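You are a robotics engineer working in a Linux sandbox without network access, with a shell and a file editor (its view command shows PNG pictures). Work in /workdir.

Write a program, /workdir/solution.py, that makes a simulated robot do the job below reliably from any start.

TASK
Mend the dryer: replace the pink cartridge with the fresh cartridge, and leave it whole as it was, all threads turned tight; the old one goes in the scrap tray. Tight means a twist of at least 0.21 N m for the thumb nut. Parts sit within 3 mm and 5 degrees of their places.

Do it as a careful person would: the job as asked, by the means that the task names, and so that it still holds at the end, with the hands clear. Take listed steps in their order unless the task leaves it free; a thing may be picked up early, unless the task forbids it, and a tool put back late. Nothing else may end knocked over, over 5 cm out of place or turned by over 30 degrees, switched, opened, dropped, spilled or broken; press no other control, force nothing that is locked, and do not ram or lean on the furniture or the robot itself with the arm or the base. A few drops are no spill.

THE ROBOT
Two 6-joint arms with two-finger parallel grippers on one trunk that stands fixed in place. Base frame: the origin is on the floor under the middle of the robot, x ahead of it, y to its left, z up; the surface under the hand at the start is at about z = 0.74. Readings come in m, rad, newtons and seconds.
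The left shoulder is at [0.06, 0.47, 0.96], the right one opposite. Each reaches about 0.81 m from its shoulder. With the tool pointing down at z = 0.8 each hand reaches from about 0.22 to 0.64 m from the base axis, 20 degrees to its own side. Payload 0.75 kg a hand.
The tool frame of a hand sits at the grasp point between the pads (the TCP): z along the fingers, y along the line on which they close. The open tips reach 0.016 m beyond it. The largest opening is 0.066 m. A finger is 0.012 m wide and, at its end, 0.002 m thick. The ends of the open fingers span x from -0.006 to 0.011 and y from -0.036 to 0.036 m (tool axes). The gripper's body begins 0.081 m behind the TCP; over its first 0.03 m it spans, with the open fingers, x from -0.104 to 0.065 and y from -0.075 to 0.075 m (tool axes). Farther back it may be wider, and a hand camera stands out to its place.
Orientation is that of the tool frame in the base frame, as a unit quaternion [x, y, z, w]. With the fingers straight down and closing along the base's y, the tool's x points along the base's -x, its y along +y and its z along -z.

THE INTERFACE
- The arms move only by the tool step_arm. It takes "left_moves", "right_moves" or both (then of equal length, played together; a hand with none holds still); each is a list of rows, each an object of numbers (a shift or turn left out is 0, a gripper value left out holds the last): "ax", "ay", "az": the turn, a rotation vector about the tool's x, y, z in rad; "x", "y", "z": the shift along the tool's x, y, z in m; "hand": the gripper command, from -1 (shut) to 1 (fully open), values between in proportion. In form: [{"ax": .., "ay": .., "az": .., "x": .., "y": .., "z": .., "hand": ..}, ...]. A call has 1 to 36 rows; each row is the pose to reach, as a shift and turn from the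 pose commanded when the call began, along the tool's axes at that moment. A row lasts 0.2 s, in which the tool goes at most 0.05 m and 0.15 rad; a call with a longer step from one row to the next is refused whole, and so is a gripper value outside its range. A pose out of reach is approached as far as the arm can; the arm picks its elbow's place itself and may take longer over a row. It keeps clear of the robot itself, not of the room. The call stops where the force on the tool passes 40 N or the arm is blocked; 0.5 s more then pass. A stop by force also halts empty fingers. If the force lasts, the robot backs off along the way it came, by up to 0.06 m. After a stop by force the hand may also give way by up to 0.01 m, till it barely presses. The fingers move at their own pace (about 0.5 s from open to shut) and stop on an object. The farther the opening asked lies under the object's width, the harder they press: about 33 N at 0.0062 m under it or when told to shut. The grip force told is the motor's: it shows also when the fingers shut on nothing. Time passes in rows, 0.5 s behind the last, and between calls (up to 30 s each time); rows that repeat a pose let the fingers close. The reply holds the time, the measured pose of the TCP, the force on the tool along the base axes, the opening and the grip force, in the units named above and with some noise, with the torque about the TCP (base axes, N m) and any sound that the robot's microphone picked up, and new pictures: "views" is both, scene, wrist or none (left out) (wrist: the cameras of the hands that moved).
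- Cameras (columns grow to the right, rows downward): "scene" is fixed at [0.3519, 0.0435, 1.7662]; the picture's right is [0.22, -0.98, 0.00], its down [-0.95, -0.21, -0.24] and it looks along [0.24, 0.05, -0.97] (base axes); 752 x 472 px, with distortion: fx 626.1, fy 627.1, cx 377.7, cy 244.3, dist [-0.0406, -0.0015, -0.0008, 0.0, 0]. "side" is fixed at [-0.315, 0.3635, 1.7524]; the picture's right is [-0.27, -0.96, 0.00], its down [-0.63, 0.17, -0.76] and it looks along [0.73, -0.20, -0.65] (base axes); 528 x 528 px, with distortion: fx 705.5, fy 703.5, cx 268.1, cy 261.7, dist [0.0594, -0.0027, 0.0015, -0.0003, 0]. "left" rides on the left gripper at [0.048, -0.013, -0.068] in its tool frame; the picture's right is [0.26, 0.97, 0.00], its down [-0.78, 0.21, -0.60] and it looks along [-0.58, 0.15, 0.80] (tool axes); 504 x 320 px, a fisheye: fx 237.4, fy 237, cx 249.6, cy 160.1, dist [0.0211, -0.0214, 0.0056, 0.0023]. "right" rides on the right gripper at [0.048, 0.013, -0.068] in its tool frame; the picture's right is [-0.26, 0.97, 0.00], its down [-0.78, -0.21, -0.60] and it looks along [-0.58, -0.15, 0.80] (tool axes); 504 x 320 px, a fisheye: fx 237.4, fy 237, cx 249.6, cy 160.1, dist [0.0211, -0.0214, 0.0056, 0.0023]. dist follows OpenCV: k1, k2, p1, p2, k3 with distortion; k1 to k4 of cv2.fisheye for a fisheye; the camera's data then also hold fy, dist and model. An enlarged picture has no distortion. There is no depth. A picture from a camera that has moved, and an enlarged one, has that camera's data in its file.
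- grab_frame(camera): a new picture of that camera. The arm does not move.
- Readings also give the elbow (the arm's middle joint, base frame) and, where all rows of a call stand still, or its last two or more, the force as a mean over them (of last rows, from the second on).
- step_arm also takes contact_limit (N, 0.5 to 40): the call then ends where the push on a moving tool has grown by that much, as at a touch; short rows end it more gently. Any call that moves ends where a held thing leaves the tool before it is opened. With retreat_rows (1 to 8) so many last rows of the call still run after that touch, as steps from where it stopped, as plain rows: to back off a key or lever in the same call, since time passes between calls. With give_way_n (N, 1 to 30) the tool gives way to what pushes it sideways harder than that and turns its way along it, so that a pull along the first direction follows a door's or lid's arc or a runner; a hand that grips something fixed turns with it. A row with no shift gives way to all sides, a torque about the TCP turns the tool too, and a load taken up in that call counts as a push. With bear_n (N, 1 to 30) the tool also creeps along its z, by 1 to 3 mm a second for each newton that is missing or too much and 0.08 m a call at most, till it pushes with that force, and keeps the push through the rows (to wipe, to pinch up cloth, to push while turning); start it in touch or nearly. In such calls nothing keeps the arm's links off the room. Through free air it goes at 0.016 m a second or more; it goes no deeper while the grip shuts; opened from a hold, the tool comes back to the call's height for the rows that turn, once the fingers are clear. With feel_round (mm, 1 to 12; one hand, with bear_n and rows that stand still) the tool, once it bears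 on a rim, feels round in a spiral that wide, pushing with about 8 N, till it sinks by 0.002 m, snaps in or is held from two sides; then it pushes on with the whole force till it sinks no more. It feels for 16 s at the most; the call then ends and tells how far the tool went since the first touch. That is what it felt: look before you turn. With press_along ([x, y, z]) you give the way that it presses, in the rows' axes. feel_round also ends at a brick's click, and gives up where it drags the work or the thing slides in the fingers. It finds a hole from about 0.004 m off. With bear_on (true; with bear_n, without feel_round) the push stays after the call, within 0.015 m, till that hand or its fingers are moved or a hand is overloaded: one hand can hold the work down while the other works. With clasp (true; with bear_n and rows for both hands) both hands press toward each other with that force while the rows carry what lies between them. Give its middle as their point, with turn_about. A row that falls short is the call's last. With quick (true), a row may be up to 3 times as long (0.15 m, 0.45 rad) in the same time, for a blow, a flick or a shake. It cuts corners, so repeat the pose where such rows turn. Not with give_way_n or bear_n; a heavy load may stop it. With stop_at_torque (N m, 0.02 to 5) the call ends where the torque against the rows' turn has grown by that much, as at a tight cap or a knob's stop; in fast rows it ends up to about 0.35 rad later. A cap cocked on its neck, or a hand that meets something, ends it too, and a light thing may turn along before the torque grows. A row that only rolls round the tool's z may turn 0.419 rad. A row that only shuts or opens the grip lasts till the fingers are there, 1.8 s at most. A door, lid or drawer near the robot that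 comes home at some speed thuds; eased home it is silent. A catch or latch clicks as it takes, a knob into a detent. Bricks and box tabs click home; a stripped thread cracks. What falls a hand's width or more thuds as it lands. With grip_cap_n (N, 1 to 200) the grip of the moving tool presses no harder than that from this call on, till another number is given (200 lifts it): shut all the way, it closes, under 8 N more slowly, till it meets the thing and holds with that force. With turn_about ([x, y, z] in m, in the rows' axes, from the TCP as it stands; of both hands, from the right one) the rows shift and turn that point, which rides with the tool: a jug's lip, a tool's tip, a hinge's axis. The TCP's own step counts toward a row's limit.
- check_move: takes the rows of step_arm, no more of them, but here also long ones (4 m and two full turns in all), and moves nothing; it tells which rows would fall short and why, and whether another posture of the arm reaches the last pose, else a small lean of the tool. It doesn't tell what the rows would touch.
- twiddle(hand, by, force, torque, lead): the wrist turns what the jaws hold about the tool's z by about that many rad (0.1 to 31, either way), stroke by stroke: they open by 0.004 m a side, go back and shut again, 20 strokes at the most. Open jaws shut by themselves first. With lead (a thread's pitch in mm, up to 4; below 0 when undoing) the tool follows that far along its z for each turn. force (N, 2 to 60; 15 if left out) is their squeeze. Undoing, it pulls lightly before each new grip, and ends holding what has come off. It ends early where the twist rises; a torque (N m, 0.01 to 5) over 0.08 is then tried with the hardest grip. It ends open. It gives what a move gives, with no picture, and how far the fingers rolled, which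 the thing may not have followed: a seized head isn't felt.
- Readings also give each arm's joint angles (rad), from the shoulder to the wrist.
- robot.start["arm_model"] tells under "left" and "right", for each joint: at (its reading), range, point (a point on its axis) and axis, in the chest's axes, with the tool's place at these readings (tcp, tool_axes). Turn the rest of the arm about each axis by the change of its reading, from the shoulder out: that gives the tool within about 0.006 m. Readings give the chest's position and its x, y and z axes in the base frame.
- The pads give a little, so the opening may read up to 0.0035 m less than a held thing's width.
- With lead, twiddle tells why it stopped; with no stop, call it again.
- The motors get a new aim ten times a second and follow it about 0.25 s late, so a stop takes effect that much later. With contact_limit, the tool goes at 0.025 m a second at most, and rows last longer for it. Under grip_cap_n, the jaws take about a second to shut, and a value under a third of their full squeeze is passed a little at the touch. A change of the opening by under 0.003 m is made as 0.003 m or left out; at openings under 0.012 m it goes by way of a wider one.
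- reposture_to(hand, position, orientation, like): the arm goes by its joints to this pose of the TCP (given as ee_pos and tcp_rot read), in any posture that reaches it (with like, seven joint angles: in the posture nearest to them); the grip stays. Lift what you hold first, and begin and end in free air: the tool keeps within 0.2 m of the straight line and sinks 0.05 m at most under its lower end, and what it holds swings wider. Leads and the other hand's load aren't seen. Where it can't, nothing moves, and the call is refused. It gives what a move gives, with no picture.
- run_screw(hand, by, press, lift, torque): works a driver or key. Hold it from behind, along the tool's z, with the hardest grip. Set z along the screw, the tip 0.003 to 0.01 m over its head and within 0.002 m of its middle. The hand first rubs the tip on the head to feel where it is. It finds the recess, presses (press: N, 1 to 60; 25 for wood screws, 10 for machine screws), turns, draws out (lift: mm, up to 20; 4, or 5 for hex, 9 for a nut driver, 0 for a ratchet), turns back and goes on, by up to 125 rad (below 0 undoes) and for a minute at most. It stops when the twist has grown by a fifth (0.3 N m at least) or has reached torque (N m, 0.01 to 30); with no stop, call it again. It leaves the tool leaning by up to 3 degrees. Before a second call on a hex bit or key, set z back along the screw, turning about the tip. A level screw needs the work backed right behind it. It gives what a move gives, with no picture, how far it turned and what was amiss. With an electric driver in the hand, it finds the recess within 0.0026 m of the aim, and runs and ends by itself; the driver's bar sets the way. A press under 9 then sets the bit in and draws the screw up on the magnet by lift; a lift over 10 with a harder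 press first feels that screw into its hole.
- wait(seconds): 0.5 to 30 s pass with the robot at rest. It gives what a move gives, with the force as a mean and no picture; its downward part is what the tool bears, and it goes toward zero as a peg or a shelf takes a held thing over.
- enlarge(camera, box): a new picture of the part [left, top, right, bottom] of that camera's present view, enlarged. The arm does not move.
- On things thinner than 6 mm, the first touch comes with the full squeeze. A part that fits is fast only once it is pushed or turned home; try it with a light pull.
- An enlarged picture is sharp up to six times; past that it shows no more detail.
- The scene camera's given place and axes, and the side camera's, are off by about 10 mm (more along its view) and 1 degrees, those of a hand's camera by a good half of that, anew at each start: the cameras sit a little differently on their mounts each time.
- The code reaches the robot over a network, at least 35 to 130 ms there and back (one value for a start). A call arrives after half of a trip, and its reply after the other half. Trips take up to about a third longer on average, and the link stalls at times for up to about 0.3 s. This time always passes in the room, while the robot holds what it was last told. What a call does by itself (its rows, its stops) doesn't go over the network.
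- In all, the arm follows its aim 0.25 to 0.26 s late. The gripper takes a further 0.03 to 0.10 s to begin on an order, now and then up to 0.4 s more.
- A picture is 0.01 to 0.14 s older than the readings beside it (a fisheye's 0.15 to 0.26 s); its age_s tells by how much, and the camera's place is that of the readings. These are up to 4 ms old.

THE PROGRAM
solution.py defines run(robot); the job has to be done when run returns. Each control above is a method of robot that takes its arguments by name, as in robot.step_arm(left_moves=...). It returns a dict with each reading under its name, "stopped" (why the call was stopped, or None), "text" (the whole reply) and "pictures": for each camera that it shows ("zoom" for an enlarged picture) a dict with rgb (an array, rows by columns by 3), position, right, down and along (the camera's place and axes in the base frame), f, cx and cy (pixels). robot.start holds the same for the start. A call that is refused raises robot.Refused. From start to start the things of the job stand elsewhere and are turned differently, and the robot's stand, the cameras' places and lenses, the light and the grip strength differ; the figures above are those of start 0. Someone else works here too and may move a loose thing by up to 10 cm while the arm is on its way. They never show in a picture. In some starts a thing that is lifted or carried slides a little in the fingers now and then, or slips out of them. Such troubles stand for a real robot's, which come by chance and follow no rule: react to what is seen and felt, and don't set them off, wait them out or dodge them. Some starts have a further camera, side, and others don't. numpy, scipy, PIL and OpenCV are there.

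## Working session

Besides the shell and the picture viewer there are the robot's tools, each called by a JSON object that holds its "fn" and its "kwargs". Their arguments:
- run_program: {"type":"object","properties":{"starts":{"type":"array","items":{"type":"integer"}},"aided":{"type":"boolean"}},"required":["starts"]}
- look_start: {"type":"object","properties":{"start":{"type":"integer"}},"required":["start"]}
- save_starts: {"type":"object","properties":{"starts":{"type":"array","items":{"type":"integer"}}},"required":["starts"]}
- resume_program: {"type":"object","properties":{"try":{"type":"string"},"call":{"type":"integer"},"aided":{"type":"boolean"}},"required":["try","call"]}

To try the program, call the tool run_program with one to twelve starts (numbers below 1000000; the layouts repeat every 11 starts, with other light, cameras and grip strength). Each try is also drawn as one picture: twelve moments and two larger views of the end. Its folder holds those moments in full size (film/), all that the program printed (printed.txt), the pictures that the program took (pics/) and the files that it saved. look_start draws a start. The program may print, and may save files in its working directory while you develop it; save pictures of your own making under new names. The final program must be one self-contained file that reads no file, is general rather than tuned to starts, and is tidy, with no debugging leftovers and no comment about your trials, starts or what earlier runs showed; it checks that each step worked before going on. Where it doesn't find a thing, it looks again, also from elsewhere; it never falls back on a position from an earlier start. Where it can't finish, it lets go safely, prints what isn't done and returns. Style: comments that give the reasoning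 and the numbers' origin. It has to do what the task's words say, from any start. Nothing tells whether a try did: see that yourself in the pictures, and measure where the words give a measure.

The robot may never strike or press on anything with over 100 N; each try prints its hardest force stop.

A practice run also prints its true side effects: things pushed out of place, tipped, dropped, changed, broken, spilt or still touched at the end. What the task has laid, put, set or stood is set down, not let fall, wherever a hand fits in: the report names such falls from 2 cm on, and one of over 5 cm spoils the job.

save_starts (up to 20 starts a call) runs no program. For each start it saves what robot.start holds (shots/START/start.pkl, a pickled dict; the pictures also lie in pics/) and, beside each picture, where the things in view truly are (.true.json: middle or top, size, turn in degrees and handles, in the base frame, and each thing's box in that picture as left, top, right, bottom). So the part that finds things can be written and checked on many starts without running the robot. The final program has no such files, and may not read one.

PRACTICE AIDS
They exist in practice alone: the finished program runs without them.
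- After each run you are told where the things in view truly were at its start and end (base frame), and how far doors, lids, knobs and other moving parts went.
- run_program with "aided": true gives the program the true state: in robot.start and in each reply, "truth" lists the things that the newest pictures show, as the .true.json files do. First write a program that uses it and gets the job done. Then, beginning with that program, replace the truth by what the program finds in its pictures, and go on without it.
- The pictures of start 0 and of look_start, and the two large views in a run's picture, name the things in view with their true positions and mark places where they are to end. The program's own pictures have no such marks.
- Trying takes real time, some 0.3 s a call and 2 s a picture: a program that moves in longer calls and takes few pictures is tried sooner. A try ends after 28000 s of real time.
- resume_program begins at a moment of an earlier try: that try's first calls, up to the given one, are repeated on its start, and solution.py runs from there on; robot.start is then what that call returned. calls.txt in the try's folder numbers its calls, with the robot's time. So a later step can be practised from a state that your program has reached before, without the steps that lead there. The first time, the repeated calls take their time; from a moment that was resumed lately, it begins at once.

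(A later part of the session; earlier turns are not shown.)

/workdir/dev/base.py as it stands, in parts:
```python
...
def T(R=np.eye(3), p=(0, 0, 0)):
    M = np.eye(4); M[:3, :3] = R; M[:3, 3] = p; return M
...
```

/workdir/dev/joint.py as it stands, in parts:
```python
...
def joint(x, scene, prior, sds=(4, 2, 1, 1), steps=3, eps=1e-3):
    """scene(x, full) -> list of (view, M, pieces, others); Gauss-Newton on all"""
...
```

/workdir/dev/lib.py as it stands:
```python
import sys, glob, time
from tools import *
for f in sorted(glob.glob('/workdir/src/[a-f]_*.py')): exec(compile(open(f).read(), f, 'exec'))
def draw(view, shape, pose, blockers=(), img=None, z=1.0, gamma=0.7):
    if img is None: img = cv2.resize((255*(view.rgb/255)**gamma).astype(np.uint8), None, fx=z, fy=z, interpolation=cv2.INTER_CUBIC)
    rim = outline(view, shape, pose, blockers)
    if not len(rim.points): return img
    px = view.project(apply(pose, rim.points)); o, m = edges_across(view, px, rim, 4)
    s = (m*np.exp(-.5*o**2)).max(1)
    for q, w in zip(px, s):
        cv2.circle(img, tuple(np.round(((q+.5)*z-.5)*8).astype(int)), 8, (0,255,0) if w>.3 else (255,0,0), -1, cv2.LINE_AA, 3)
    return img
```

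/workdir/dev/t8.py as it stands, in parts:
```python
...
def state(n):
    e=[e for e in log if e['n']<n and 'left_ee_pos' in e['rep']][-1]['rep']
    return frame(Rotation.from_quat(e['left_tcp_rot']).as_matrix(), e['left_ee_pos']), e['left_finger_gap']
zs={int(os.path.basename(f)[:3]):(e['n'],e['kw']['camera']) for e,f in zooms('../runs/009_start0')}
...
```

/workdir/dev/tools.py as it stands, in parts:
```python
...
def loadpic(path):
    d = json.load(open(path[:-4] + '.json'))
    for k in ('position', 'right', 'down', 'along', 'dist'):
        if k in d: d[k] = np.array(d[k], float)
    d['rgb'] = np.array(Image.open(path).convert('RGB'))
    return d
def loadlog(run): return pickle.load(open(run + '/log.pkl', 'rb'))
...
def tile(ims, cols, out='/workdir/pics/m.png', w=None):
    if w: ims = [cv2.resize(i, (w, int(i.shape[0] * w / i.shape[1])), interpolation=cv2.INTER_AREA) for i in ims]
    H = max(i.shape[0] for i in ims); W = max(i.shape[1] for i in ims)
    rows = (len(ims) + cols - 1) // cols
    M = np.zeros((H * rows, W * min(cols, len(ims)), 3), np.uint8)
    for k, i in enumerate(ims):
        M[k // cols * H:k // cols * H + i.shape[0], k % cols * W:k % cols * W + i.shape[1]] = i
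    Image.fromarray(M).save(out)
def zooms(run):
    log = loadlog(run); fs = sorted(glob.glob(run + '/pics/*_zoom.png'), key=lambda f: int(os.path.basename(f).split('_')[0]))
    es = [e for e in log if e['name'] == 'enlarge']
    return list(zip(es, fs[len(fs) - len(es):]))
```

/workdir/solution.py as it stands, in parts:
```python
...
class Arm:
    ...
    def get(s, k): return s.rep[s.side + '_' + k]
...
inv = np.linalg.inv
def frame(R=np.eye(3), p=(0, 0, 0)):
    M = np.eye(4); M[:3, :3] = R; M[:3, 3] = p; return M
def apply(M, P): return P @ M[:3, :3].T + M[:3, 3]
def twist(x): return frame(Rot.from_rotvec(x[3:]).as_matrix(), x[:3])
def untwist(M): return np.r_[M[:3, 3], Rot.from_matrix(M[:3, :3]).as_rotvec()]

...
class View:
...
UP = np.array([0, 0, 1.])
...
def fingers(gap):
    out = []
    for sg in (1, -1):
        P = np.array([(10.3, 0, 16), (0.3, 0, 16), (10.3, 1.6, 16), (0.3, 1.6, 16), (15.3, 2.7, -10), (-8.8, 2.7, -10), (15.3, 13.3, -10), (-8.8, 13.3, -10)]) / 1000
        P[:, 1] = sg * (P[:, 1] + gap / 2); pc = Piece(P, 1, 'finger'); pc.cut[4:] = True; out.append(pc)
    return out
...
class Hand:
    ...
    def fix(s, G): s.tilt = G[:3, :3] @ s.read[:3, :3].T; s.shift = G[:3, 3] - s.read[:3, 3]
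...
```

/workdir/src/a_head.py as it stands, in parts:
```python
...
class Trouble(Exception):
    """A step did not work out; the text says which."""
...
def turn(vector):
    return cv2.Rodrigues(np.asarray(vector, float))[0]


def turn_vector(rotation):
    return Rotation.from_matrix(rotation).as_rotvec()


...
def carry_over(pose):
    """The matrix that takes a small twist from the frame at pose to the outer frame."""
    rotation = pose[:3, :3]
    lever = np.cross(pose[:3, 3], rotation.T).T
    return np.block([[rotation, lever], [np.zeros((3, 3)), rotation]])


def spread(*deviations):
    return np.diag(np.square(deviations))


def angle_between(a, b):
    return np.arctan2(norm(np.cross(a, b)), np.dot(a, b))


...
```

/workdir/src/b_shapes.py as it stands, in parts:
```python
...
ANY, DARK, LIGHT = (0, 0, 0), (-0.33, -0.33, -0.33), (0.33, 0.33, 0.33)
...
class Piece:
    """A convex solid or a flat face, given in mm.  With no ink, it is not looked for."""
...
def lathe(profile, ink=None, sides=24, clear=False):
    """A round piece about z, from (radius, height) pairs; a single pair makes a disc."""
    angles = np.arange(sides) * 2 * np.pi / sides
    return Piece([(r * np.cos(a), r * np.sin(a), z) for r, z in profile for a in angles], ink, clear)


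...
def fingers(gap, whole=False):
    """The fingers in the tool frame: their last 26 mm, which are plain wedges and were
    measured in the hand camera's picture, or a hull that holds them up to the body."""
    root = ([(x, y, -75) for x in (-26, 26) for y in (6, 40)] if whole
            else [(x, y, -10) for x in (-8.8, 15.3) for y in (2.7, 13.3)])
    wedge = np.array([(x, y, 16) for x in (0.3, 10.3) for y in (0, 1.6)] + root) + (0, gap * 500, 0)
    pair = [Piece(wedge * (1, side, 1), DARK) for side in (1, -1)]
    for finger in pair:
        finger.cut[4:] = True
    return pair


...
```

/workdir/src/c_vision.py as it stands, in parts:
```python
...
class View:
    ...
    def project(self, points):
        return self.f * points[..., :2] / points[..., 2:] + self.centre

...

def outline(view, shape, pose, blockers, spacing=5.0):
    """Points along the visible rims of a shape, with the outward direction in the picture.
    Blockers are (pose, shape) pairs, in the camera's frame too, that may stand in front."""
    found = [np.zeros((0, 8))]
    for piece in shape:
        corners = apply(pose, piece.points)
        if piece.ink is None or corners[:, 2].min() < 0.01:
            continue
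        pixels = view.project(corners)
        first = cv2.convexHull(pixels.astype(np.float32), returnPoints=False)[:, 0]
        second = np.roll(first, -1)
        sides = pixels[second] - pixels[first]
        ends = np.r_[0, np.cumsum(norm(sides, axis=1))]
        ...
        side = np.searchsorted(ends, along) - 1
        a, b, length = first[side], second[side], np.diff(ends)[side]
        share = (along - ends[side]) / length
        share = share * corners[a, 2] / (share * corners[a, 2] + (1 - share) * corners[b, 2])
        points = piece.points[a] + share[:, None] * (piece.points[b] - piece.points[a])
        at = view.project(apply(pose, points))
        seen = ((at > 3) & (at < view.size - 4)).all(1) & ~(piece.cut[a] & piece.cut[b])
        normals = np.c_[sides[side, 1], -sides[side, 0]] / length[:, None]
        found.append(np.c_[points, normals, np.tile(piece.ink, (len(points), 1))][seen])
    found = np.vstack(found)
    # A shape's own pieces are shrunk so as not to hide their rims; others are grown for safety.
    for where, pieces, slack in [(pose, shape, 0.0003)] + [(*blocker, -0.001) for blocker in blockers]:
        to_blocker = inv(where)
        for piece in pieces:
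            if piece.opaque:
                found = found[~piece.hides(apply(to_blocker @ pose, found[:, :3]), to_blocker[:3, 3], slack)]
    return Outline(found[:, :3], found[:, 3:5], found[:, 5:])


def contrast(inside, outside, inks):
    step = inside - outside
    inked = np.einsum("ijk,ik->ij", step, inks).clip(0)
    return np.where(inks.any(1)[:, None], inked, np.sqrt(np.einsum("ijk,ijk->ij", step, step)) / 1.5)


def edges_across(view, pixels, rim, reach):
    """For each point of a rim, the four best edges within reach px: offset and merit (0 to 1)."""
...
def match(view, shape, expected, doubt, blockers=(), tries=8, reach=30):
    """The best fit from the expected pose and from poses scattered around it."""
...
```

View /workdir/pics/m.png

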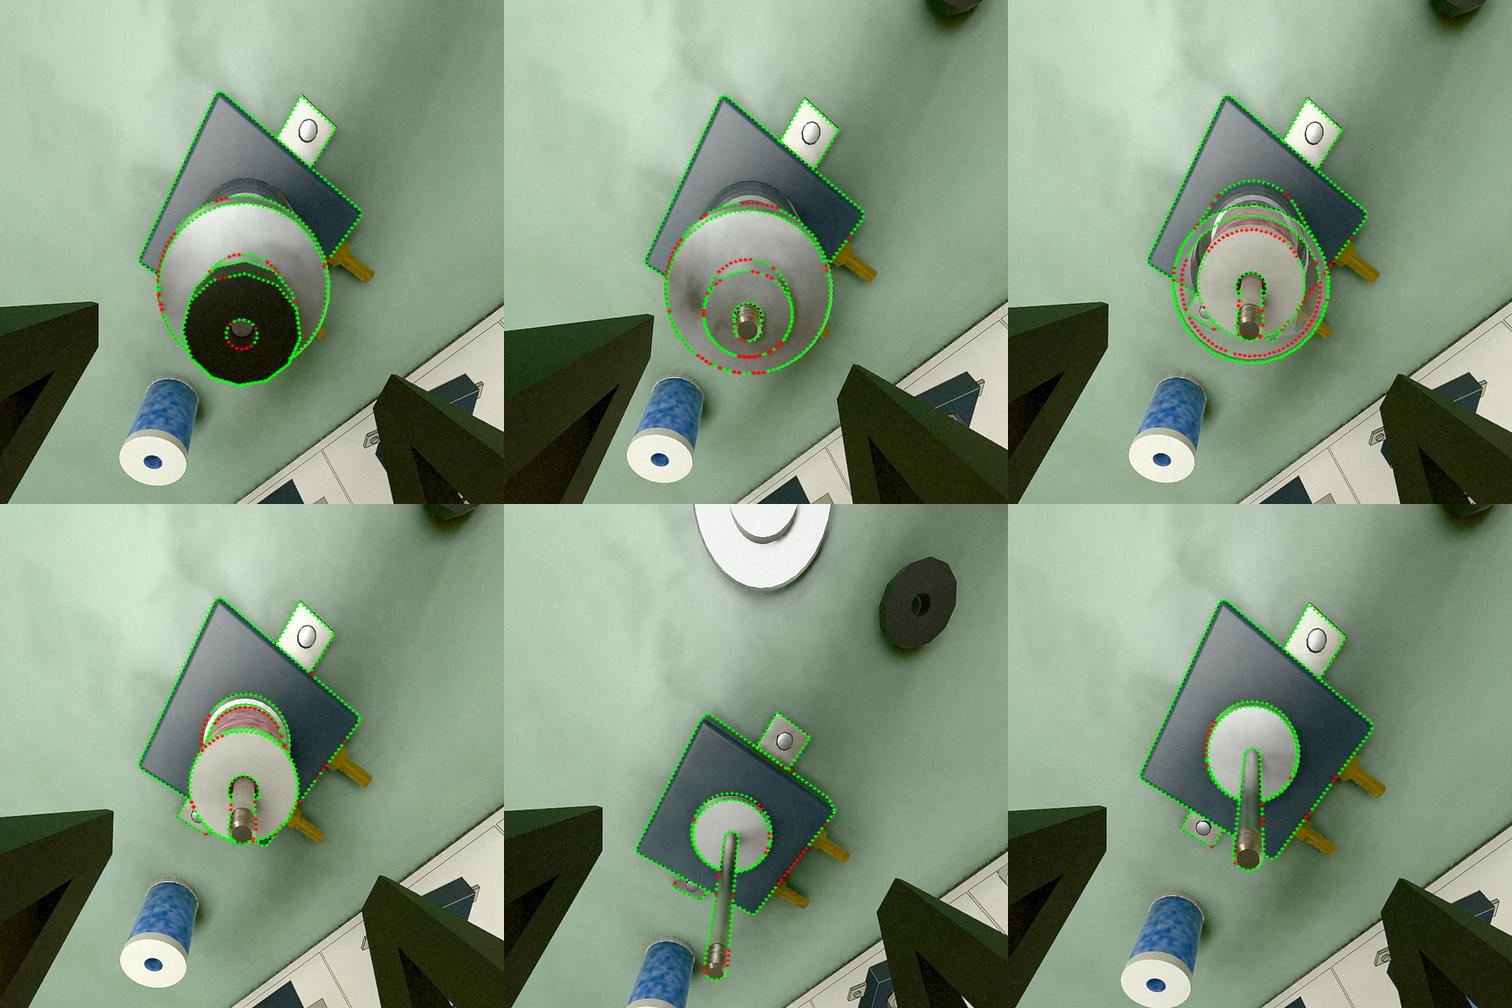

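```bash
cd /workdir/src; cat > d_arm.py <<'E'
# ---------------------------------------------------------------- the arms

class Slipped(Trouble):
    """The part is no longer between the fingers."""


class Chain:
    """The six moving joints: waist, shoulder, elbow, forearm, wrist, roll."""

    def __init__(self, start, side):
        model = start["arm_model"][side]
        chest = frame(np.transpose(start["chest axes"]), start["chest position"])
        self.used = norm(model["axis"], axis=1) > 0.5
        self.rest = np.array(model["at"])[self.used]
        self.axes = np.array(model["axis"])[self.used] @ chest[:3, :3].T
        self.axes /= norm(self.axes, axis=1)[:, None]
        self.pivots = apply(chest, np.array(model["point"])[self.used])
        self.shoulder = self.pivots[1]
        axes = Rotation.from_matrix(chest[:3, :3] @ np.transpose(model["tool_axes"])).as_matrix()
        self.tool = frame(axes, apply(chest, np.array(model["tcp"])))
        self.low, self.high = np.transpose(model["range"])[:, self.used]
        self.low[2] = 0.42  # the elbow is straight at 0.2, where the arm can't be steered

    def unfold(self, joints):
        """The tool's pose, and its shift and turn for a turn of each joint."""
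        pose, axes, pivots = np.eye(4), [], []
        for axis, pivot, angle in zip(self.axes, self.pivots, joints - self.rest):
            axes.append(pose[:3, :3] @ axis)
            pivots.append(apply(pose, pivot))
            rotation = turn(axis * angle)
            pose = pose @ frame(rotation, pivot - rotation @ pivot)
        pose = pose @ self.tool
        return pose, np.vstack([np.cross(axes, pose[:3, 3] - pivots).T, np.transpose(axes)])

    def pose(self, joints):
        return self.unfold(joints)[0]

    def solve(self, goal, joints):
        """The joints near the given ones that come closest to the goal.  A radian counts
        as only 0.1 m, so that at the end of its reach the tool leans before it falls short."""
        weights = np.array([1, 1, 1, 0.1, 0.1, 0.1])
        for _ in range(25):
            pose, slopes = self.unfold(joints)
            miss = weights * np.r_[goal[:3, 3] - pose[:3, 3], turn_vector(goal[:3, :3] @ pose[:3, :3].T)]
            slopes = slopes * weights[:, None]
            for _ in range(2):
                step = np.linalg.solve(slopes.T @ slopes + 1e-6 * np.eye(6), slopes.T @ miss)
                at_stop = ((joints <= self.low) & (step < 0)) | ((joints >= self.high) & (step > 0))
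                slopes = slopes * ~at_stop
            joints = np.clip(joints + step / max(1, abs(step).max() / 0.5), self.low, self.high)
            if abs(step).max() < 1e-4:
                break
        return joints


Sighting = namedtuple("Sighting", "score pose error doubt")


class Hand:
    """One arm with its gripper and camera.  All poses here are the best guess of true ones."""

    # A joint sticks until its command is this far ahead of it (about 80 % of what was
    # measured, so that making up for it never overshoots).
    SLACK = np.array([3.5, 9.0, 4.0, 2.5, 3.5, 4.0]) / 1000
    ROW = ("x", "y", "z", "ax", "ay", "az")

    def __init__(self, robot, side):
        self.robot, self.side = robot, side
        self.chain = Chain(robot.start, side)
        self.take_readings(robot.start)
        self.command = self.joints.copy()
        picture = robot.start["pictures"][side]
        self.lens = picture["f"], picture["cx"], picture["cy"]
        self.eye, self.eye_known = inv(self.read) @ View(picture).pose, False
        self.error = np.zeros(6)  # shift and turn about the TCP, base axes, from the read pose to the true one
        self.fixes = []           # (joints, error, its covariance) as the camera has found them
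        self.part = self.hold = None  # what is in the fingers, and its pose in the tool frame

    def take_readings(self, reply):
        def reading(name):
            return np.array(reply[f"{self.side}_{name}"], float)
        self.read = frame(Rotation.from_quat(reading("tcp_rot")).as_matrix(), reading("ee_pos"))
        # The tool's pose is told more finely than the joints' angles.
        self.joints = self.chain.solve(self.read, reading("joint angles")[self.chain.used])
        self.gap, self.torque = float(reading("finger_gap")), reading("ft_torque")

    # ---- where the hand truly is

    def corrected(self, read, sign=1):
        return frame(turn(sign * self.error[3:]) @ read[:3, :3], read[:3, 3] + sign * self.error[:3])

    @property
    def pose(self):
        return self.corrected(self.read)

    @property
    def camera(self):
        return self.pose @ self.eye

    def pose_at(self, joints):
        return self.corrected(self.chain.pose(joints))

    def joints_for(self, goal, near):
        return self.chain.solve(self.corrected(goal, -1), near)

    def nearest_fix(self, joints):
        """The error found in the most similar posture, and how far it can be trusted in this one.
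        The error changes by about 4 mm and 0.03 rad per radian of the joints, hardly with the roll."""
        if not self.fixes:
            return np.zeros(6), spread(0.006, 0.006, 0.008, 0.05, 0.05, 0.05)
        apart = [norm((joints - fix[0]) * (1, 1, 1, 1, 1, 0.15)) for fix in self.fixes]
        index = np.argmin(apart - 0.01 * np.arange(len(apart)))  # the newer, the better
        shift, tilt = 0.0005 + 0.006 * min(apart[index], 1.2), 0.003 + 0.04 * min(apart[index], 1.2)
        return self.fixes[index][1], self.fixes[index][2] + spread(shift, shift, shift, tilt, tilt, tilt)

    # ---- seeing

    def look(self, half_width=0.5, below=0.0):
        """A picture from the top edge of the fisheye, which looks along the fingers, down to
        a little below its middle; both measures are in radians from that middle."""
        f, cx, cy = self.lens
        box = [cx - half_width * f, 0, cx + half_width * f, cy + below * f]
        return View(self.robot.enlarge(camera=self.side, box=[int(v) for v in box])["pictures"]["zoom"])

    def find_eye(self):
        """The camera sits some 5 mm off its told place; the fingers in its picture give the true one."""
        for gap in (0.066, 0.045, 0.03):
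            self.open(gap)
            fit = match(self.look(0.6, 0.3), fingers(self.gap), inv(self.eye),
                        spread(0.006, 0.006, 0.006, 0.004, 0.004, 0.004), tries=12, reach=45)
            if fit.score > 0.5:
                self.eye, self.eye_known = inv(fit.pose), True
                return
        raise Trouble(f"the {self.side} camera does not make out its fingers")

    def in_the_way(self, others=()):
        """What may hide something from the camera: the fingers, their load, and other (pose, shape)s."""
        blockers = [(inv(self.eye), fingers(self.gap, whole=True))]
        if self.part:
            blockers.append((inv(self.eye) @ self.hold, self.part.hull))
        return blockers + [(inv(self.camera) @ pose, shape) for pose, shape in others]

    def sight(self, view, shape, pose, doubt, others=(), **search):
        """Looks for a shape near a pose that is known up to the covariance doubt.  What the picture
        shows amiss is shared out between the thing and the hand by how unsure each one is."""
        expected = inv(self.camera) @ pose
        own = self.nearest_fix(self.joints)[1]
        effect = -carry_over(inv(pose) @ frame(None, self.pose[:3, 3]))
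        both = doubt + effect @ own @ effect.T
        fit = match(view, shape, expected, both, self.in_the_way(others), **search)
        pose = pose @ twist(doubt @ inv(both) @ untwist(inv(expected) @ fit.pose))
        tool = pose @ inv(fit.pose) @ inv(self.eye)
        gain = own @ effect.T @ inv(both)
        error = np.r_[tool[:3, 3] - self.read[:3, 3], turn_vector(tool[:3, :3] @ self.read[:3, :3].T)]
        return Sighting(fit.score, pose, error, own - gain @ (both - fit.spread) @ gain.T)

    def believe(self, sighting):
        self.error = sighting.error
        self.fixes.append((self.joints, sighting.error, sighting.doubt))

    # ---- moving

    def send(self, rows, **options):
        reply = self.robot.step_arm(**{f"{self.side}_moves": rows}, **options)
        self.take_readings(reply)
        if reply["stopped"]:
            self.command = self.joints.copy()  # after a stop the robot aims at where it is
        return reply["stopped"]

    def follow(self, path, pressing=False):
        """Goes through joint positions, each joint's command ahead by its slack.  When pressing,
        what the arm stays behind is the push; in free air it is an error in the reckoning."""
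        for first in range(0, len(path), 20):
            origin, at, rows = inv(self.chain.pose(self.command)), self.joints, []
            for joints in path[first:first + 20]:
                moves = abs(joints - at) > 0.0006
                self.command = np.where(moves, joints + np.sign(joints - at) * self.SLACK, self.command)
                at = np.where(moves, joints, at)
                rows.append(dict(zip(self.ROW, untwist(origin @ self.chain.pose(self.command)).tolist())))
            stopped = self.send(rows + rows[-1:])
            if not pressing:
                self.command = self.joints + np.clip(self.command - self.joints, -self.SLACK, self.SLACK)
            self.check_hold(stopped)

    def check_hold(self, stopped):
        if self.part and (self.gap < self.part.width - 0.008 or "left the tool" in (stopped or "")):
            raise Slipped(f"the {self.part.name} slipped out")
        if stopped:
            raise Trouble(f"the {self.side} arm was stopped: {stopped}")

    def straight(self, joints, goal, stride):
        """The joint positions along a straight line, stride m or 0.1 rad apart at most."""
        start = self.pose_at(joints)
        shift, rotation = goal[:3, 3] - start[:3, 3], turn_vector(goal[:3, :3] @ start[:3, :3].T)
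        count = int(max(norm(shift) / stride, norm(rotation) / 0.1)) + 1
        path = [joints]
        for share in np.arange(1, count + 1) / count:
            between = frame(turn(rotation * share) @ start[:3, :3], start[:3, 3] + shift * share)
            path.append(self.joints_for(between, path[-1]))
        return path[1:]

    def line(self, goal, stride=0.01, pressing=False):
        self.follow(self.straight(self.joints, goal, stride), pressing)

    def settle(self, goal, point=(0, 0, 0), within=0.0007):
        """Nudges the hand until a point of the tool frame is over its goal; tells whether it got there."""
        for _ in range(7):
            miss = apply(self.pose, np.array(point)) - apply(goal, np.array(point))
            askew = angle_between(self.pose[:3, 2], goal[:3, 2])
            if norm(miss[:2]) < within and abs(miss[2]) < 0.0015 and askew < 0.012:
                return True
            self.line(goal)
        return False

    def relax(self):
        """Takes the push out of the arm by aiming at where it is."""
        row = untwist(inv(self.chain.pose(self.command)) @ self.read)
        self.command = self.joints.copy()
        self.check_hold(self.send([dict(zip(self.ROW, row.tolist()))] * 2))

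    def roll(self, angle, stride=0.4, **options):
        """Turns the tool about its z and nothing else; tells why it stopped, if it did."""
        count = int(abs(angle) / stride) + 1
        self.command[5] -= angle  # the last joint's axis is the tool's -z
        return self.send([{"az": angle * (i + 1) / count} for i in range(count)], **options)

    def open(self, gap):
        self.part = self.hold = None
        if abs(gap - self.gap) > 0.002:
            self.send([{"hand": float(np.clip(gap / 0.033 - 1, -1, 1))}])

    def shut(self):
        self.send([{"hand": -1.0}])


E
cd ../dev; cat > rec.py <<'E'
import pickle, sys, time
np.set_printoptions(precision=3, suppress=True, linewidth=170)
class Rec:
    def __init__(s, robot):
        s.r = robot; s.start = robot.start; s.Refused = robot.Refused; s.n = 0; s.log = []; s.tag = ''
        s._add('start', {}, robot.start)
    def _add(s, name, kw, rep):
        d = {k: v for k, v in rep.items() if k != 'pictures'}
        d['pictures'] = {c: {k: v for k, v in p.items() if k != 'rgb'} for c, p in rep.get('pictures', {}).items()}
        s.log.append(dict(n=s.n, name=name, kw=kw, rep=d, tag=s.tag))
    def save(s): pickle.dump(s.log, open('log.pkl', 'wb'))
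    def __getattr__(s, name):
        f = getattr(s.r, name)
        def g(**kw):
            s.n += 1; rep = f(**kw); s._add(name, kw, rep); return rep
        return g
def tool_rot(yaw, lean=0.0): return turn([0,0,yaw]) @ turn([0,np.pi-lean,0])
def run(robot):
    robot = Rec(robot); sys.stdout = open('out.txt', 'w')
    try: main(robot)
    finally: robot.save(); sys.stdout.flush()
E
cat > e7.py <<'E'
def main(robot):
    st = pickle.load(open('/workdir/shots/0/start.pkl','rb'))
    rep = robot.step_arm(left_moves=[dict(x=0.)], views='wrist')
    robot.start = {**st, **rep}
    L = Hand(robot, 'left'); L.error = np.r_[.002,-.0055,-.0015,np.radians([1.3,-3.5,-.3])]
    L.find_eye(); print(L.eye)
    c = np.array([.556,.229,.74]); yaw = np.arctan2(c[1]-.47, c[0]-.06)
    for dy in (0, 1.2, 2.4, 0, -1.2, -2.4):
        R = tool_rot(yaw+dy)
        for h, back in ((.185, 0), (.225, .05)) if dy else ((.185,0),(.2,.09)) if not robot.tag else ((.225,0),):
            L.line(frame(R, c+h*UP+R[:,0]*back), .03); L.line(frame(R, c+h*UP+R[:,0]*back)); L.look(0.42, 0)
        robot.tag='x'
    pickle.dump(L.eye, open('eye.pkl','wb'))
E
cat ../src/[a-d]_*.py rec.py e7.py > ../solution.py; tail -3 ../runs/009_start0/calls.txt
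```

```text
224 285.2 s step_arm
225 285.5 s enlarge
226 285.7 s enlarge
```

{"fn": "resume_program", "kwargs": {"try": "009_start0", "call": 226}}

```text
start 0: the program ran to its end; ended at 330 s after 36 calls; force stops 0; side effects: none; picture: runs/010_start0/film.png
truly, at the start (base frame, m): fresh cartridge middle [0.66, 0.149, 0.777], turned 43.0 degrees; clear jacket middle [0.556, 0.229, 0.809], turned -45.0 degrees; dryer lid middle [0.556, 0.229, 0.862], turned -45.0 degrees; thumb nut middle [0.556, 0.229, 0.884], turned -45.0 degrees; pink cartridge middle [0.556, 0.229, 0.808], turned -45.0 degrees; gel tray top [0.602, -0.074, 0.744], turned -33.0 degrees; leaflet middle [0.773, 0.352, 0.873], turned -54.0 degrees; safety goggles middle [0.45, 0.731, 0.777], turned -30.0 degrees
truly, at the end (base frame, m): fresh cartridge middle [0.66, 0.149, 0.777], turned 43.0 degrees; clear jacket middle [0.414, 0.392, 0.785], turned -46.0 degrees; dryer lid middle [0.422, 0.275, 0.754], turned -48.0 degrees; thumb nut middle [0.471, 0.339, 0.748], turned -72.0 degrees; pink cartridge middle [0.343, 0.276, 0.777], turned -45.0 degrees; gel tray top [0.602, -0.074, 0.744], turned -33.0 degrees; leaflet middle [0.773, 0.352, 0.873], turned -54.0 degrees; scrap tray middle [0.602, -0.074, 0.757], turned -33.0 degrees
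```

```bash
cd /workdir/dev; python3 - <<'E'
from lib import *
z=zooms('../runs/010_start0'); print(len(z),[os.path.basename(f) for e,f in z]); print(open('../runs/010_start0/out.txt').read())
ims=[(255*(loadpic(f)['rgb']/255.)**.7).astype(np.uint8) for e,f in z[1:]]
c=lambda im,x,y,w: cv2.resize(im[y-w:y+w,x-w:x+w],(504,504),interpolation=cv2.INTER_CUBIC)
print(ims[0].shape)
tile([ims[0],ims[2],ims[4],ims[6],ims[8],c(ims[0],330,160,100),c(ims[0],245,400,50),c(ims[1],245,430,60)],4)
E
```

```text
12 ['264_zoom.png', '267_zoom.png', '270_zoom.png', '273_zoom.png', '276_zoom.png', '280_zoom.png', '283_zoom.png', '287_zoom.png', '291_zoom.png', '294_zoom.png', '297_zoom.png', '300_zoom.png']
[[ 0.253 -0.776 -0.578  0.045]
 [ 0.968  0.2    0.154 -0.01 ]
 [-0.004 -0.598  0.801 -0.061]
 [ 0.     0.     0.     1.   ]]

(504, 504, 3)
```

View /workdir/pics/m.png

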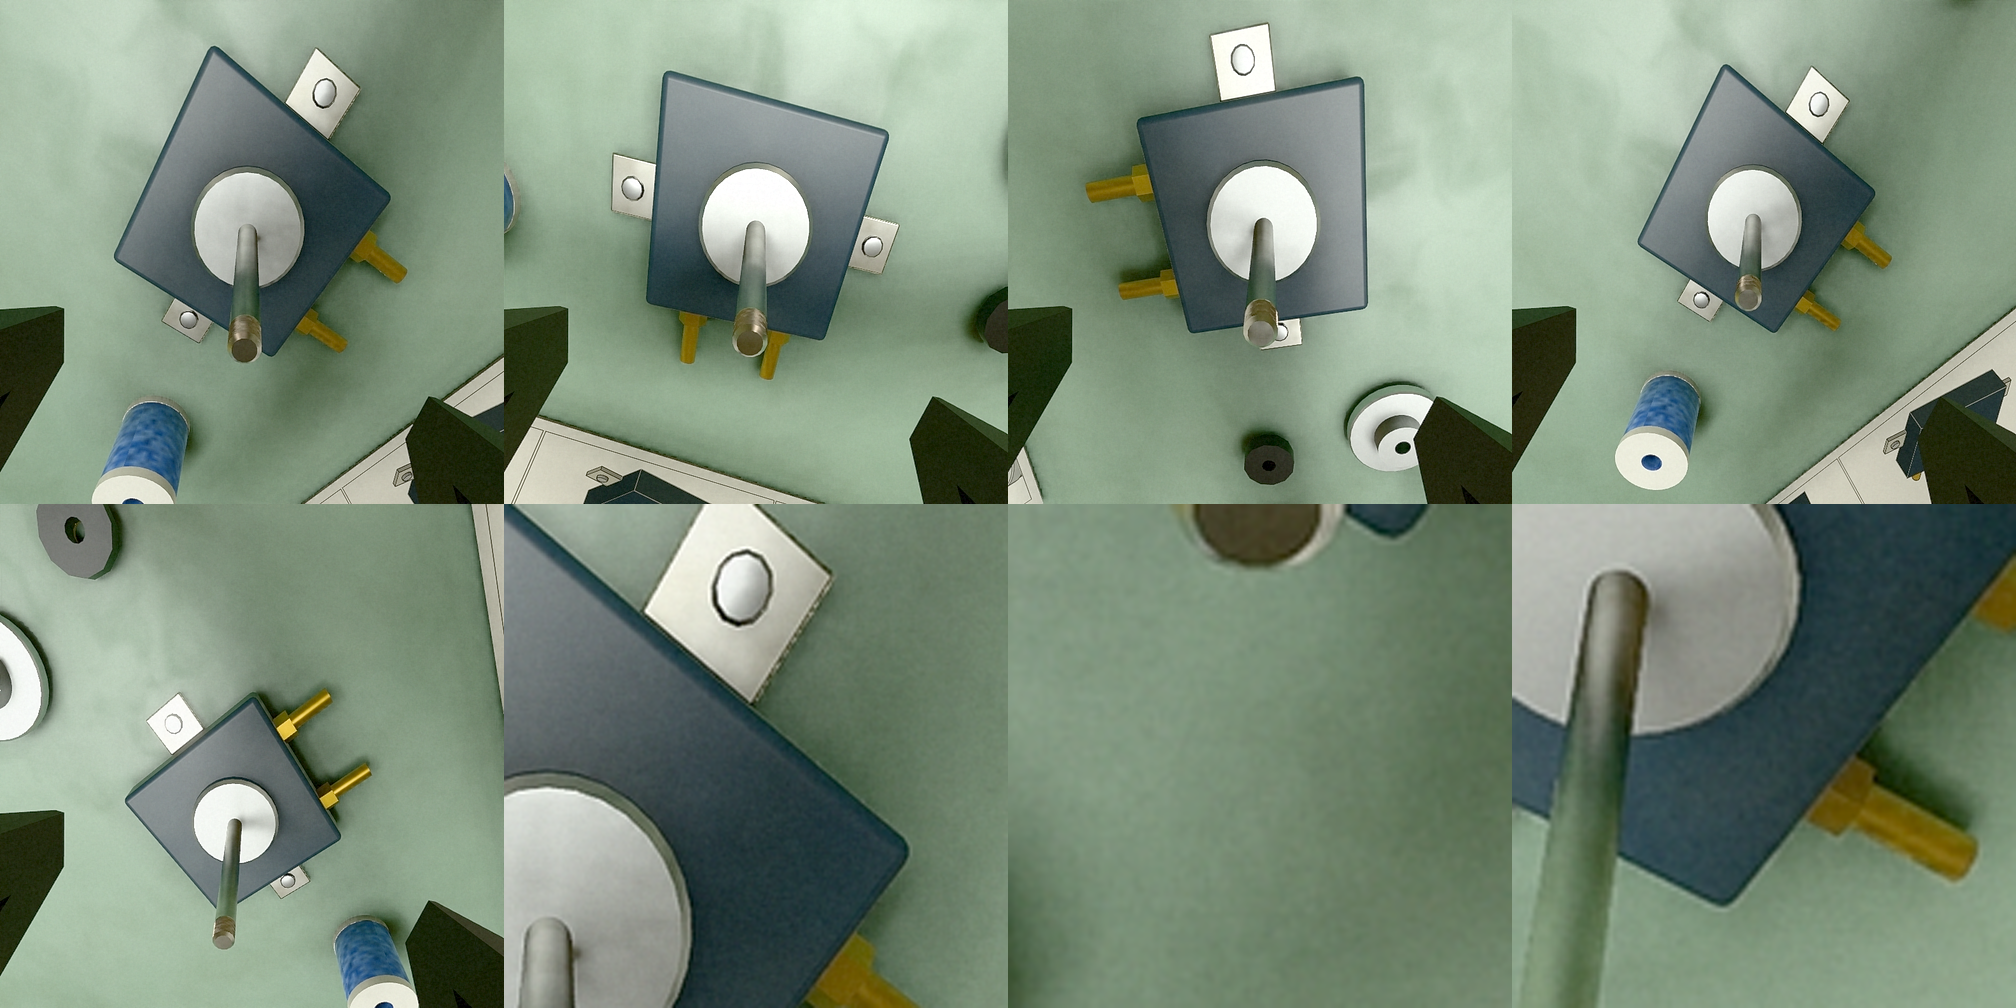

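```bash
cd /workdir/dev; cat > bundle.py <<'E'
from lib import *
def block(xs, ys, zs, ink=None, rounding=0.0):
    corners = np.array(list(itertools.product(xs, ys, zs)), float)
    ways = np.array([w for w in itertools.product((-1, 0, 1), repeat=3) if any(w)], float); ways /= norm(ways, axis=1)[:, None]
    if not rounding: return Piece(corners, ink)
    points = []
    for corner in corners:
        out = np.sign(corner - corners.mean(0)); points.extend(corner + rounding * (ways[(ways * out >= 0).all(1)] - out))
    return Piece(points, ink)
src=open('/workdir/src/c_vision.py').read(); src=src[src.index('def outline'):src.index('def contrast')]
src=src.replace('def outline','def outline2').replace('(0, 8)','(0, 12)').replace('for piece in shape:','for k, piece in enumerate(shape):').replace('(len(points), 1))]','(len(points), 1)), np.full(len(a), k), a, b, share]').replace('found[:, 5:])','found[:, 5:8]), found[:, 8:]')
exec(src)
def bundle(fn, d0, items, sd, rounds=(2,1.5,1,1,.7,.7), names=None):
    d=np.array(d0,float); n=len(d); sd=np.array(sd,float)*np.ones(n)
    for width in rounds:
        N=n+6*len(items); H=np.zeros((N,N)); g=np.zeros(N); H[:n,:n]=np.diag(1/sd**2); g[:n]=(d0-d)/sd**2; sc=[]; per={}
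        for i,it in enumerate(items):
            V,pose,bl,M,C,w=it[:6]; sh=fn(d,w); rim,idx=outline2(V,sh,pose,bl); k,a,b=idx[:,:3].astype(int).T; t=idx[:,3:]
            def pts(sh):
                allp=np.vstack([p.points for p in sh]); off=np.r_[0,np.cumsum([len(p.points) for p in sh])][k]
                return allp[off+a]*(1-t)+allp[off+b]*t
            P=apply(pose,rim.points); o,m=edges_across(V,V.project(P),rim,3*width+2)
            pull=np.c_[rim.normals,-(rim.normals*P[:,:2]).sum(1)/P[:,2]]*V.f/P[:,2:]@pose[:3,:3]
            J=np.zeros((len(P),N)); J[:,n+6*i:n+6*i+6]=np.c_[pull,np.cross(rim.points,pull)]
            for j in range(n): J[:,j]=((pts(fn(d+np.eye(n)[j]*.02,w))-rim.points)*pull).sum(1)/.02
            like=m*np.exp(-.5*(o/width)**2); wt=like/(like.sum(1,keepdims=True)+.1)/(1+width**2/2)
            H+=J.T@(J*wt.sum(1)[:,None]); g+=J.T@(wt*o).sum(1); s=slice(n+6*i,n+6*i+6); H[s,s]+=inv(C); g[s]-=inv(C)@untwist(inv(M)@pose)
            q=(m*np.exp(-.5*o**2)).max(1); sc.append(q.mean())
            for kk in set(k): per.setdefault(kk,[]).extend(q[k==kk])
        x=np.linalg.solve(H,g)*1.3; d+=x[:n]
        for i,it in enumerate(items): it[1]=it[1]@twist(x[n+6*i:n+6*i+6])
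    print('dims',d.round(2),'\n sd ',np.sqrt(np.diag(inv(H))[:n]).round(2),'\n scores',np.round(sc,2),'\n pieces',{int(k):round(np.mean(v),2) for k,v in per.items()})
    return d
def runviews(run):
    log=loadlog(run); out=[]
    for e,f in zooms(run):
        side=e['kw']['camera']
        if side not in('left','right'): continue
        r=[x for x in log if x['n']<e['n'] and 'left_ee_pos' in x['rep']][-1]['rep']
        out.append((View(loadpic(f)),frame(Rotation.from_quat(r[side+'_tcp_rot']).as_matrix(),r[side+'_ee_pos']),r[side+'_finger_gap'],int(os.path.basename(f)[:3])))
    return out
E
cat > t9.py <<'E'
from bundle import *
eye=pickle.load(open('../runs/010_start0/eye.pkl','rb')); W=frame(turn([0,0,-np.pi/4]),(.556,.229,.74))
def ring(r,z,x): p=lathe([(r,z)],ANY,12); p.points[:,0]+=x/1000; return p
def fn(d,w=''):
    hx,hy,rd,tx,ty,tz,r0,r1,z1,rr,top,rt,ch=d
    return [block((-hx,hx),(-hy,hy),(0,24),DARK,rd),block((hx-1,tx),(-ty,ty),(tz,),ANY),block((-tx,-hx+1),(-ty,ty),(tz,),ANY),
      lathe([(r0,24),(r0,z1),(r1,31)],ANY),lathe([(r1,31)],ANY),lathe([(rr,31),(rr,top-ch),(rt,top)],ANY),lathe([(rt,top)],ANY)]
d0=[45,45,2,66.5,11,3,24,22.5,28,4,146,3,1]; items=[]
for V,R,g,n in runviews('../runs/010_start0')[1:]+runviews('../runs/009_start0')[-3:]:
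    H=frame(turn(np.radians([1.3,-3.5,-.3]))@R[:3,:3],R[:3,3]+[.002,-.0055,-.0015]); M=inv(H@eye)@W; A=carry_over(inv(W)@frame(None,R[:3,3])); C=A@spread(.003,.003,.003,.02,.02,.02)@A.T
    bl=[(inv(eye),fingers(g,True))]; items.append([V,match(V,fn(d0),M,C,bl).pose,bl,M,C,'',R,n])
d=bundle(fn,d0,items,[1,1,1,1,1,1,1,1,2,.3,2,.5,.5],rounds=(2,2,1.5,1.5,1,1,1,.7,.7,.7,.7))
for V,p,bl,M,C,w,R,n in items:
    H=W@inv(p)@inv(eye); print(n,((R[:3,3]-W[:3,3])*1000).round(),np.degrees(np.arctan2(-R[1,0],-R[0,0])).round(),((H[:3,3]-R[:3,3])*1000).round(2),np.degrees(turn_vector(H[:3,:3]@R[:3,:3].T)).round(2))
tile([draw(it[0],fn(d),it[1],it[2],z=1.5)[50:700,100:650] for it in items[0:3]],3)
E
time python3 t9.py
```

```text
dims [ 44.82  44.68   2.66  66.07  11.22   3.24  24.26  22.55  28.39   3.97 145.97   2.97   1.82] 
 sd  [0.14 0.13 0.11 0.2  0.04 0.19 0.08 0.07 0.19 0.02 0.44 0.03 0.14] 
 scores [0.7  0.66 0.71 0.6  0.7  0.66 0.71 0.7  0.64 0.76 0.69 0.66 0.64 0.71] 
 pieces {0: np.float64(0.68), 1: np.float64(0.76), 2: np.float64(0.83), 3: np.float64(0.48), 4: np.float64(0.86), 5: np.float64(0.66), 6: np.float64(0.68)}
267 [ -2.   5. 187.] -26.0 [ 1.9  -5.23 -1.83] [ 1.22 -3.67 -0.43]
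270 [-84.  44. 205.] -25.0 [ 4.04 -4.1  -0.63] [ 1.25 -3.12 -1.08]
273 [ -1.   5. 187.] 43.0 [ 1.72 -3.1  -2.1 ] [ 1.45 -3.95 -0.36]
276 [-41. -30. 225.] 43.0 [ 1.61 -3.83 -1.87] [ 1.07 -3.97 -0.14]
280 [ -1.   6. 189.] 112.0 [-0.61 -2.74 -2.15] [ 1.64 -3.83 -0.37]
283 [ 11. -39. 224.] 112.0 [-1.76 -3.14 -1.89] [ 1.29 -3.71  0.25]
287 [ -3.   8. 228.] -25.0 [ 1.9  -5.23 -2.4 ] [ 1.3  -3.72 -0.04]
291 [ -2.   6. 187.] -94.0 [ 0.11 -6.54 -1.94] [ 1.39 -3.56 -0.36]
294 [  0.  55. 225.] -94.0 [ 0.04 -5.46 -1.93] [ 1.61 -3.53 -0.11]
297 [ -2.   6. 187.] -163.0 [-1.71 -5.13 -2.09] [ 1.65 -3.54 -0.4 ]
300 [ 41.  21. 225.] -163.0 [-2.57 -4.91 -1.62] [ 1.66 -3.38  0.21]
244 [-92.  47. 181.] -26.0 [ 3.69 -4.11 -0.28] [ 1.14 -3.07 -1.26]
248 [-45.  26. 182.] -26.0 [ 2.43 -4.89 -2.36] [ 1.25 -3.7  -0.77]
252 [ -1.   6. 175.] -26.0 [ 1.98 -5.23 -2.1 ] [ 1.25 -3.74 -0.4 ]
real	0m23.291s
user	0m32.774s
sys	0m0.635s
```

```bash
cd /workdir/src; python3 - <<'E'
s=open('b_shapes.py').read()
s=s.replace("for x in (-8.8, 15.3)","for x in (-10.8, 13.3)").replace("for x in (0.3, 10.3)","for x in (-1.7, 8.3)")
a=s.index("BASE = ")
s=s[:a]+'''BASE = [block((-44.8, 44.8), (-44.8, 44.8), (0, 24), DARK, rounding=2.7),
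        block((44, 66.1), (-11.2, 11.2), (3.2,), ANY), block((-66.1, -44), (-11.2, 11.2), (3.2,), ANY),
        lathe([(24.3, 24), (24.3, 28.4), (22.5, 31)]), lathe([(22.5, 31)], ANY),
        lathe([(4, 31), (4, 144.2), (3, 146)], ANY), lathe([(3, 146)], ANY)]
ROD_TOP = 0.146


'''
s=s.replace('''    points = []
    for corner in corners:
        out = np.sign(corner - corners.mean(0))
        points.extend(corner + rounding * (ways[(ways * out >= 0).all(1)] - out))
    return Piece(np.unique(points, axis=0), ink)''','''    points = [corner + rounding * (way - out) for corner, out in zip(corners, np.sign(corners - corners.mean(0)))
              for way in ways if (way * out >= 0).all()]
    return Piece(np.unique(points, axis=0), ink)''')
open('b_shapes.py','w').write(s)
E
cd ../dev; python3 - <<'E'
from tools import *
ims=[loadpic(f'../shots/{i}/pics/000_scene.png') for i in range(20)]
print([(i['rgb'].shape[:2],round(i['f']),i.get('model')) for i in ims])
tile([ims[i]['rgb'] for i in (1,2,3,5,6,7,8,9,10,13,15,19)],4,w=500)
E
```

```text
[((472, 752), 626, 'radial'), ((472, 752), 562, 'radial'), ((472, 752), 503, 'radial'), ((472, 752), 533, 'radial'), ((472, 752), 556, 'radial'), ((472, 752), 583, 'radial'), ((472, 752), 451, 'radial'), ((472, 752), 626, 'radial'), ((472, 752), 580, 'radial'), ((472, 752), 444, 'radial'), ((472, 752), 406, 'radial'), ((472, 752), 626, 'radial'), ((472, 752), 626, 'radial'), ((472, 752), 510, 'radial'), ((472, 752), 626, 'radial'), ((472, 752), 481, 'radial'), ((472, 752), 514, 'radial'), ((472, 752), 439, 'radial'), ((472, 752), 478, 'radial'), ((472, 752), 531, 'radial')]
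```

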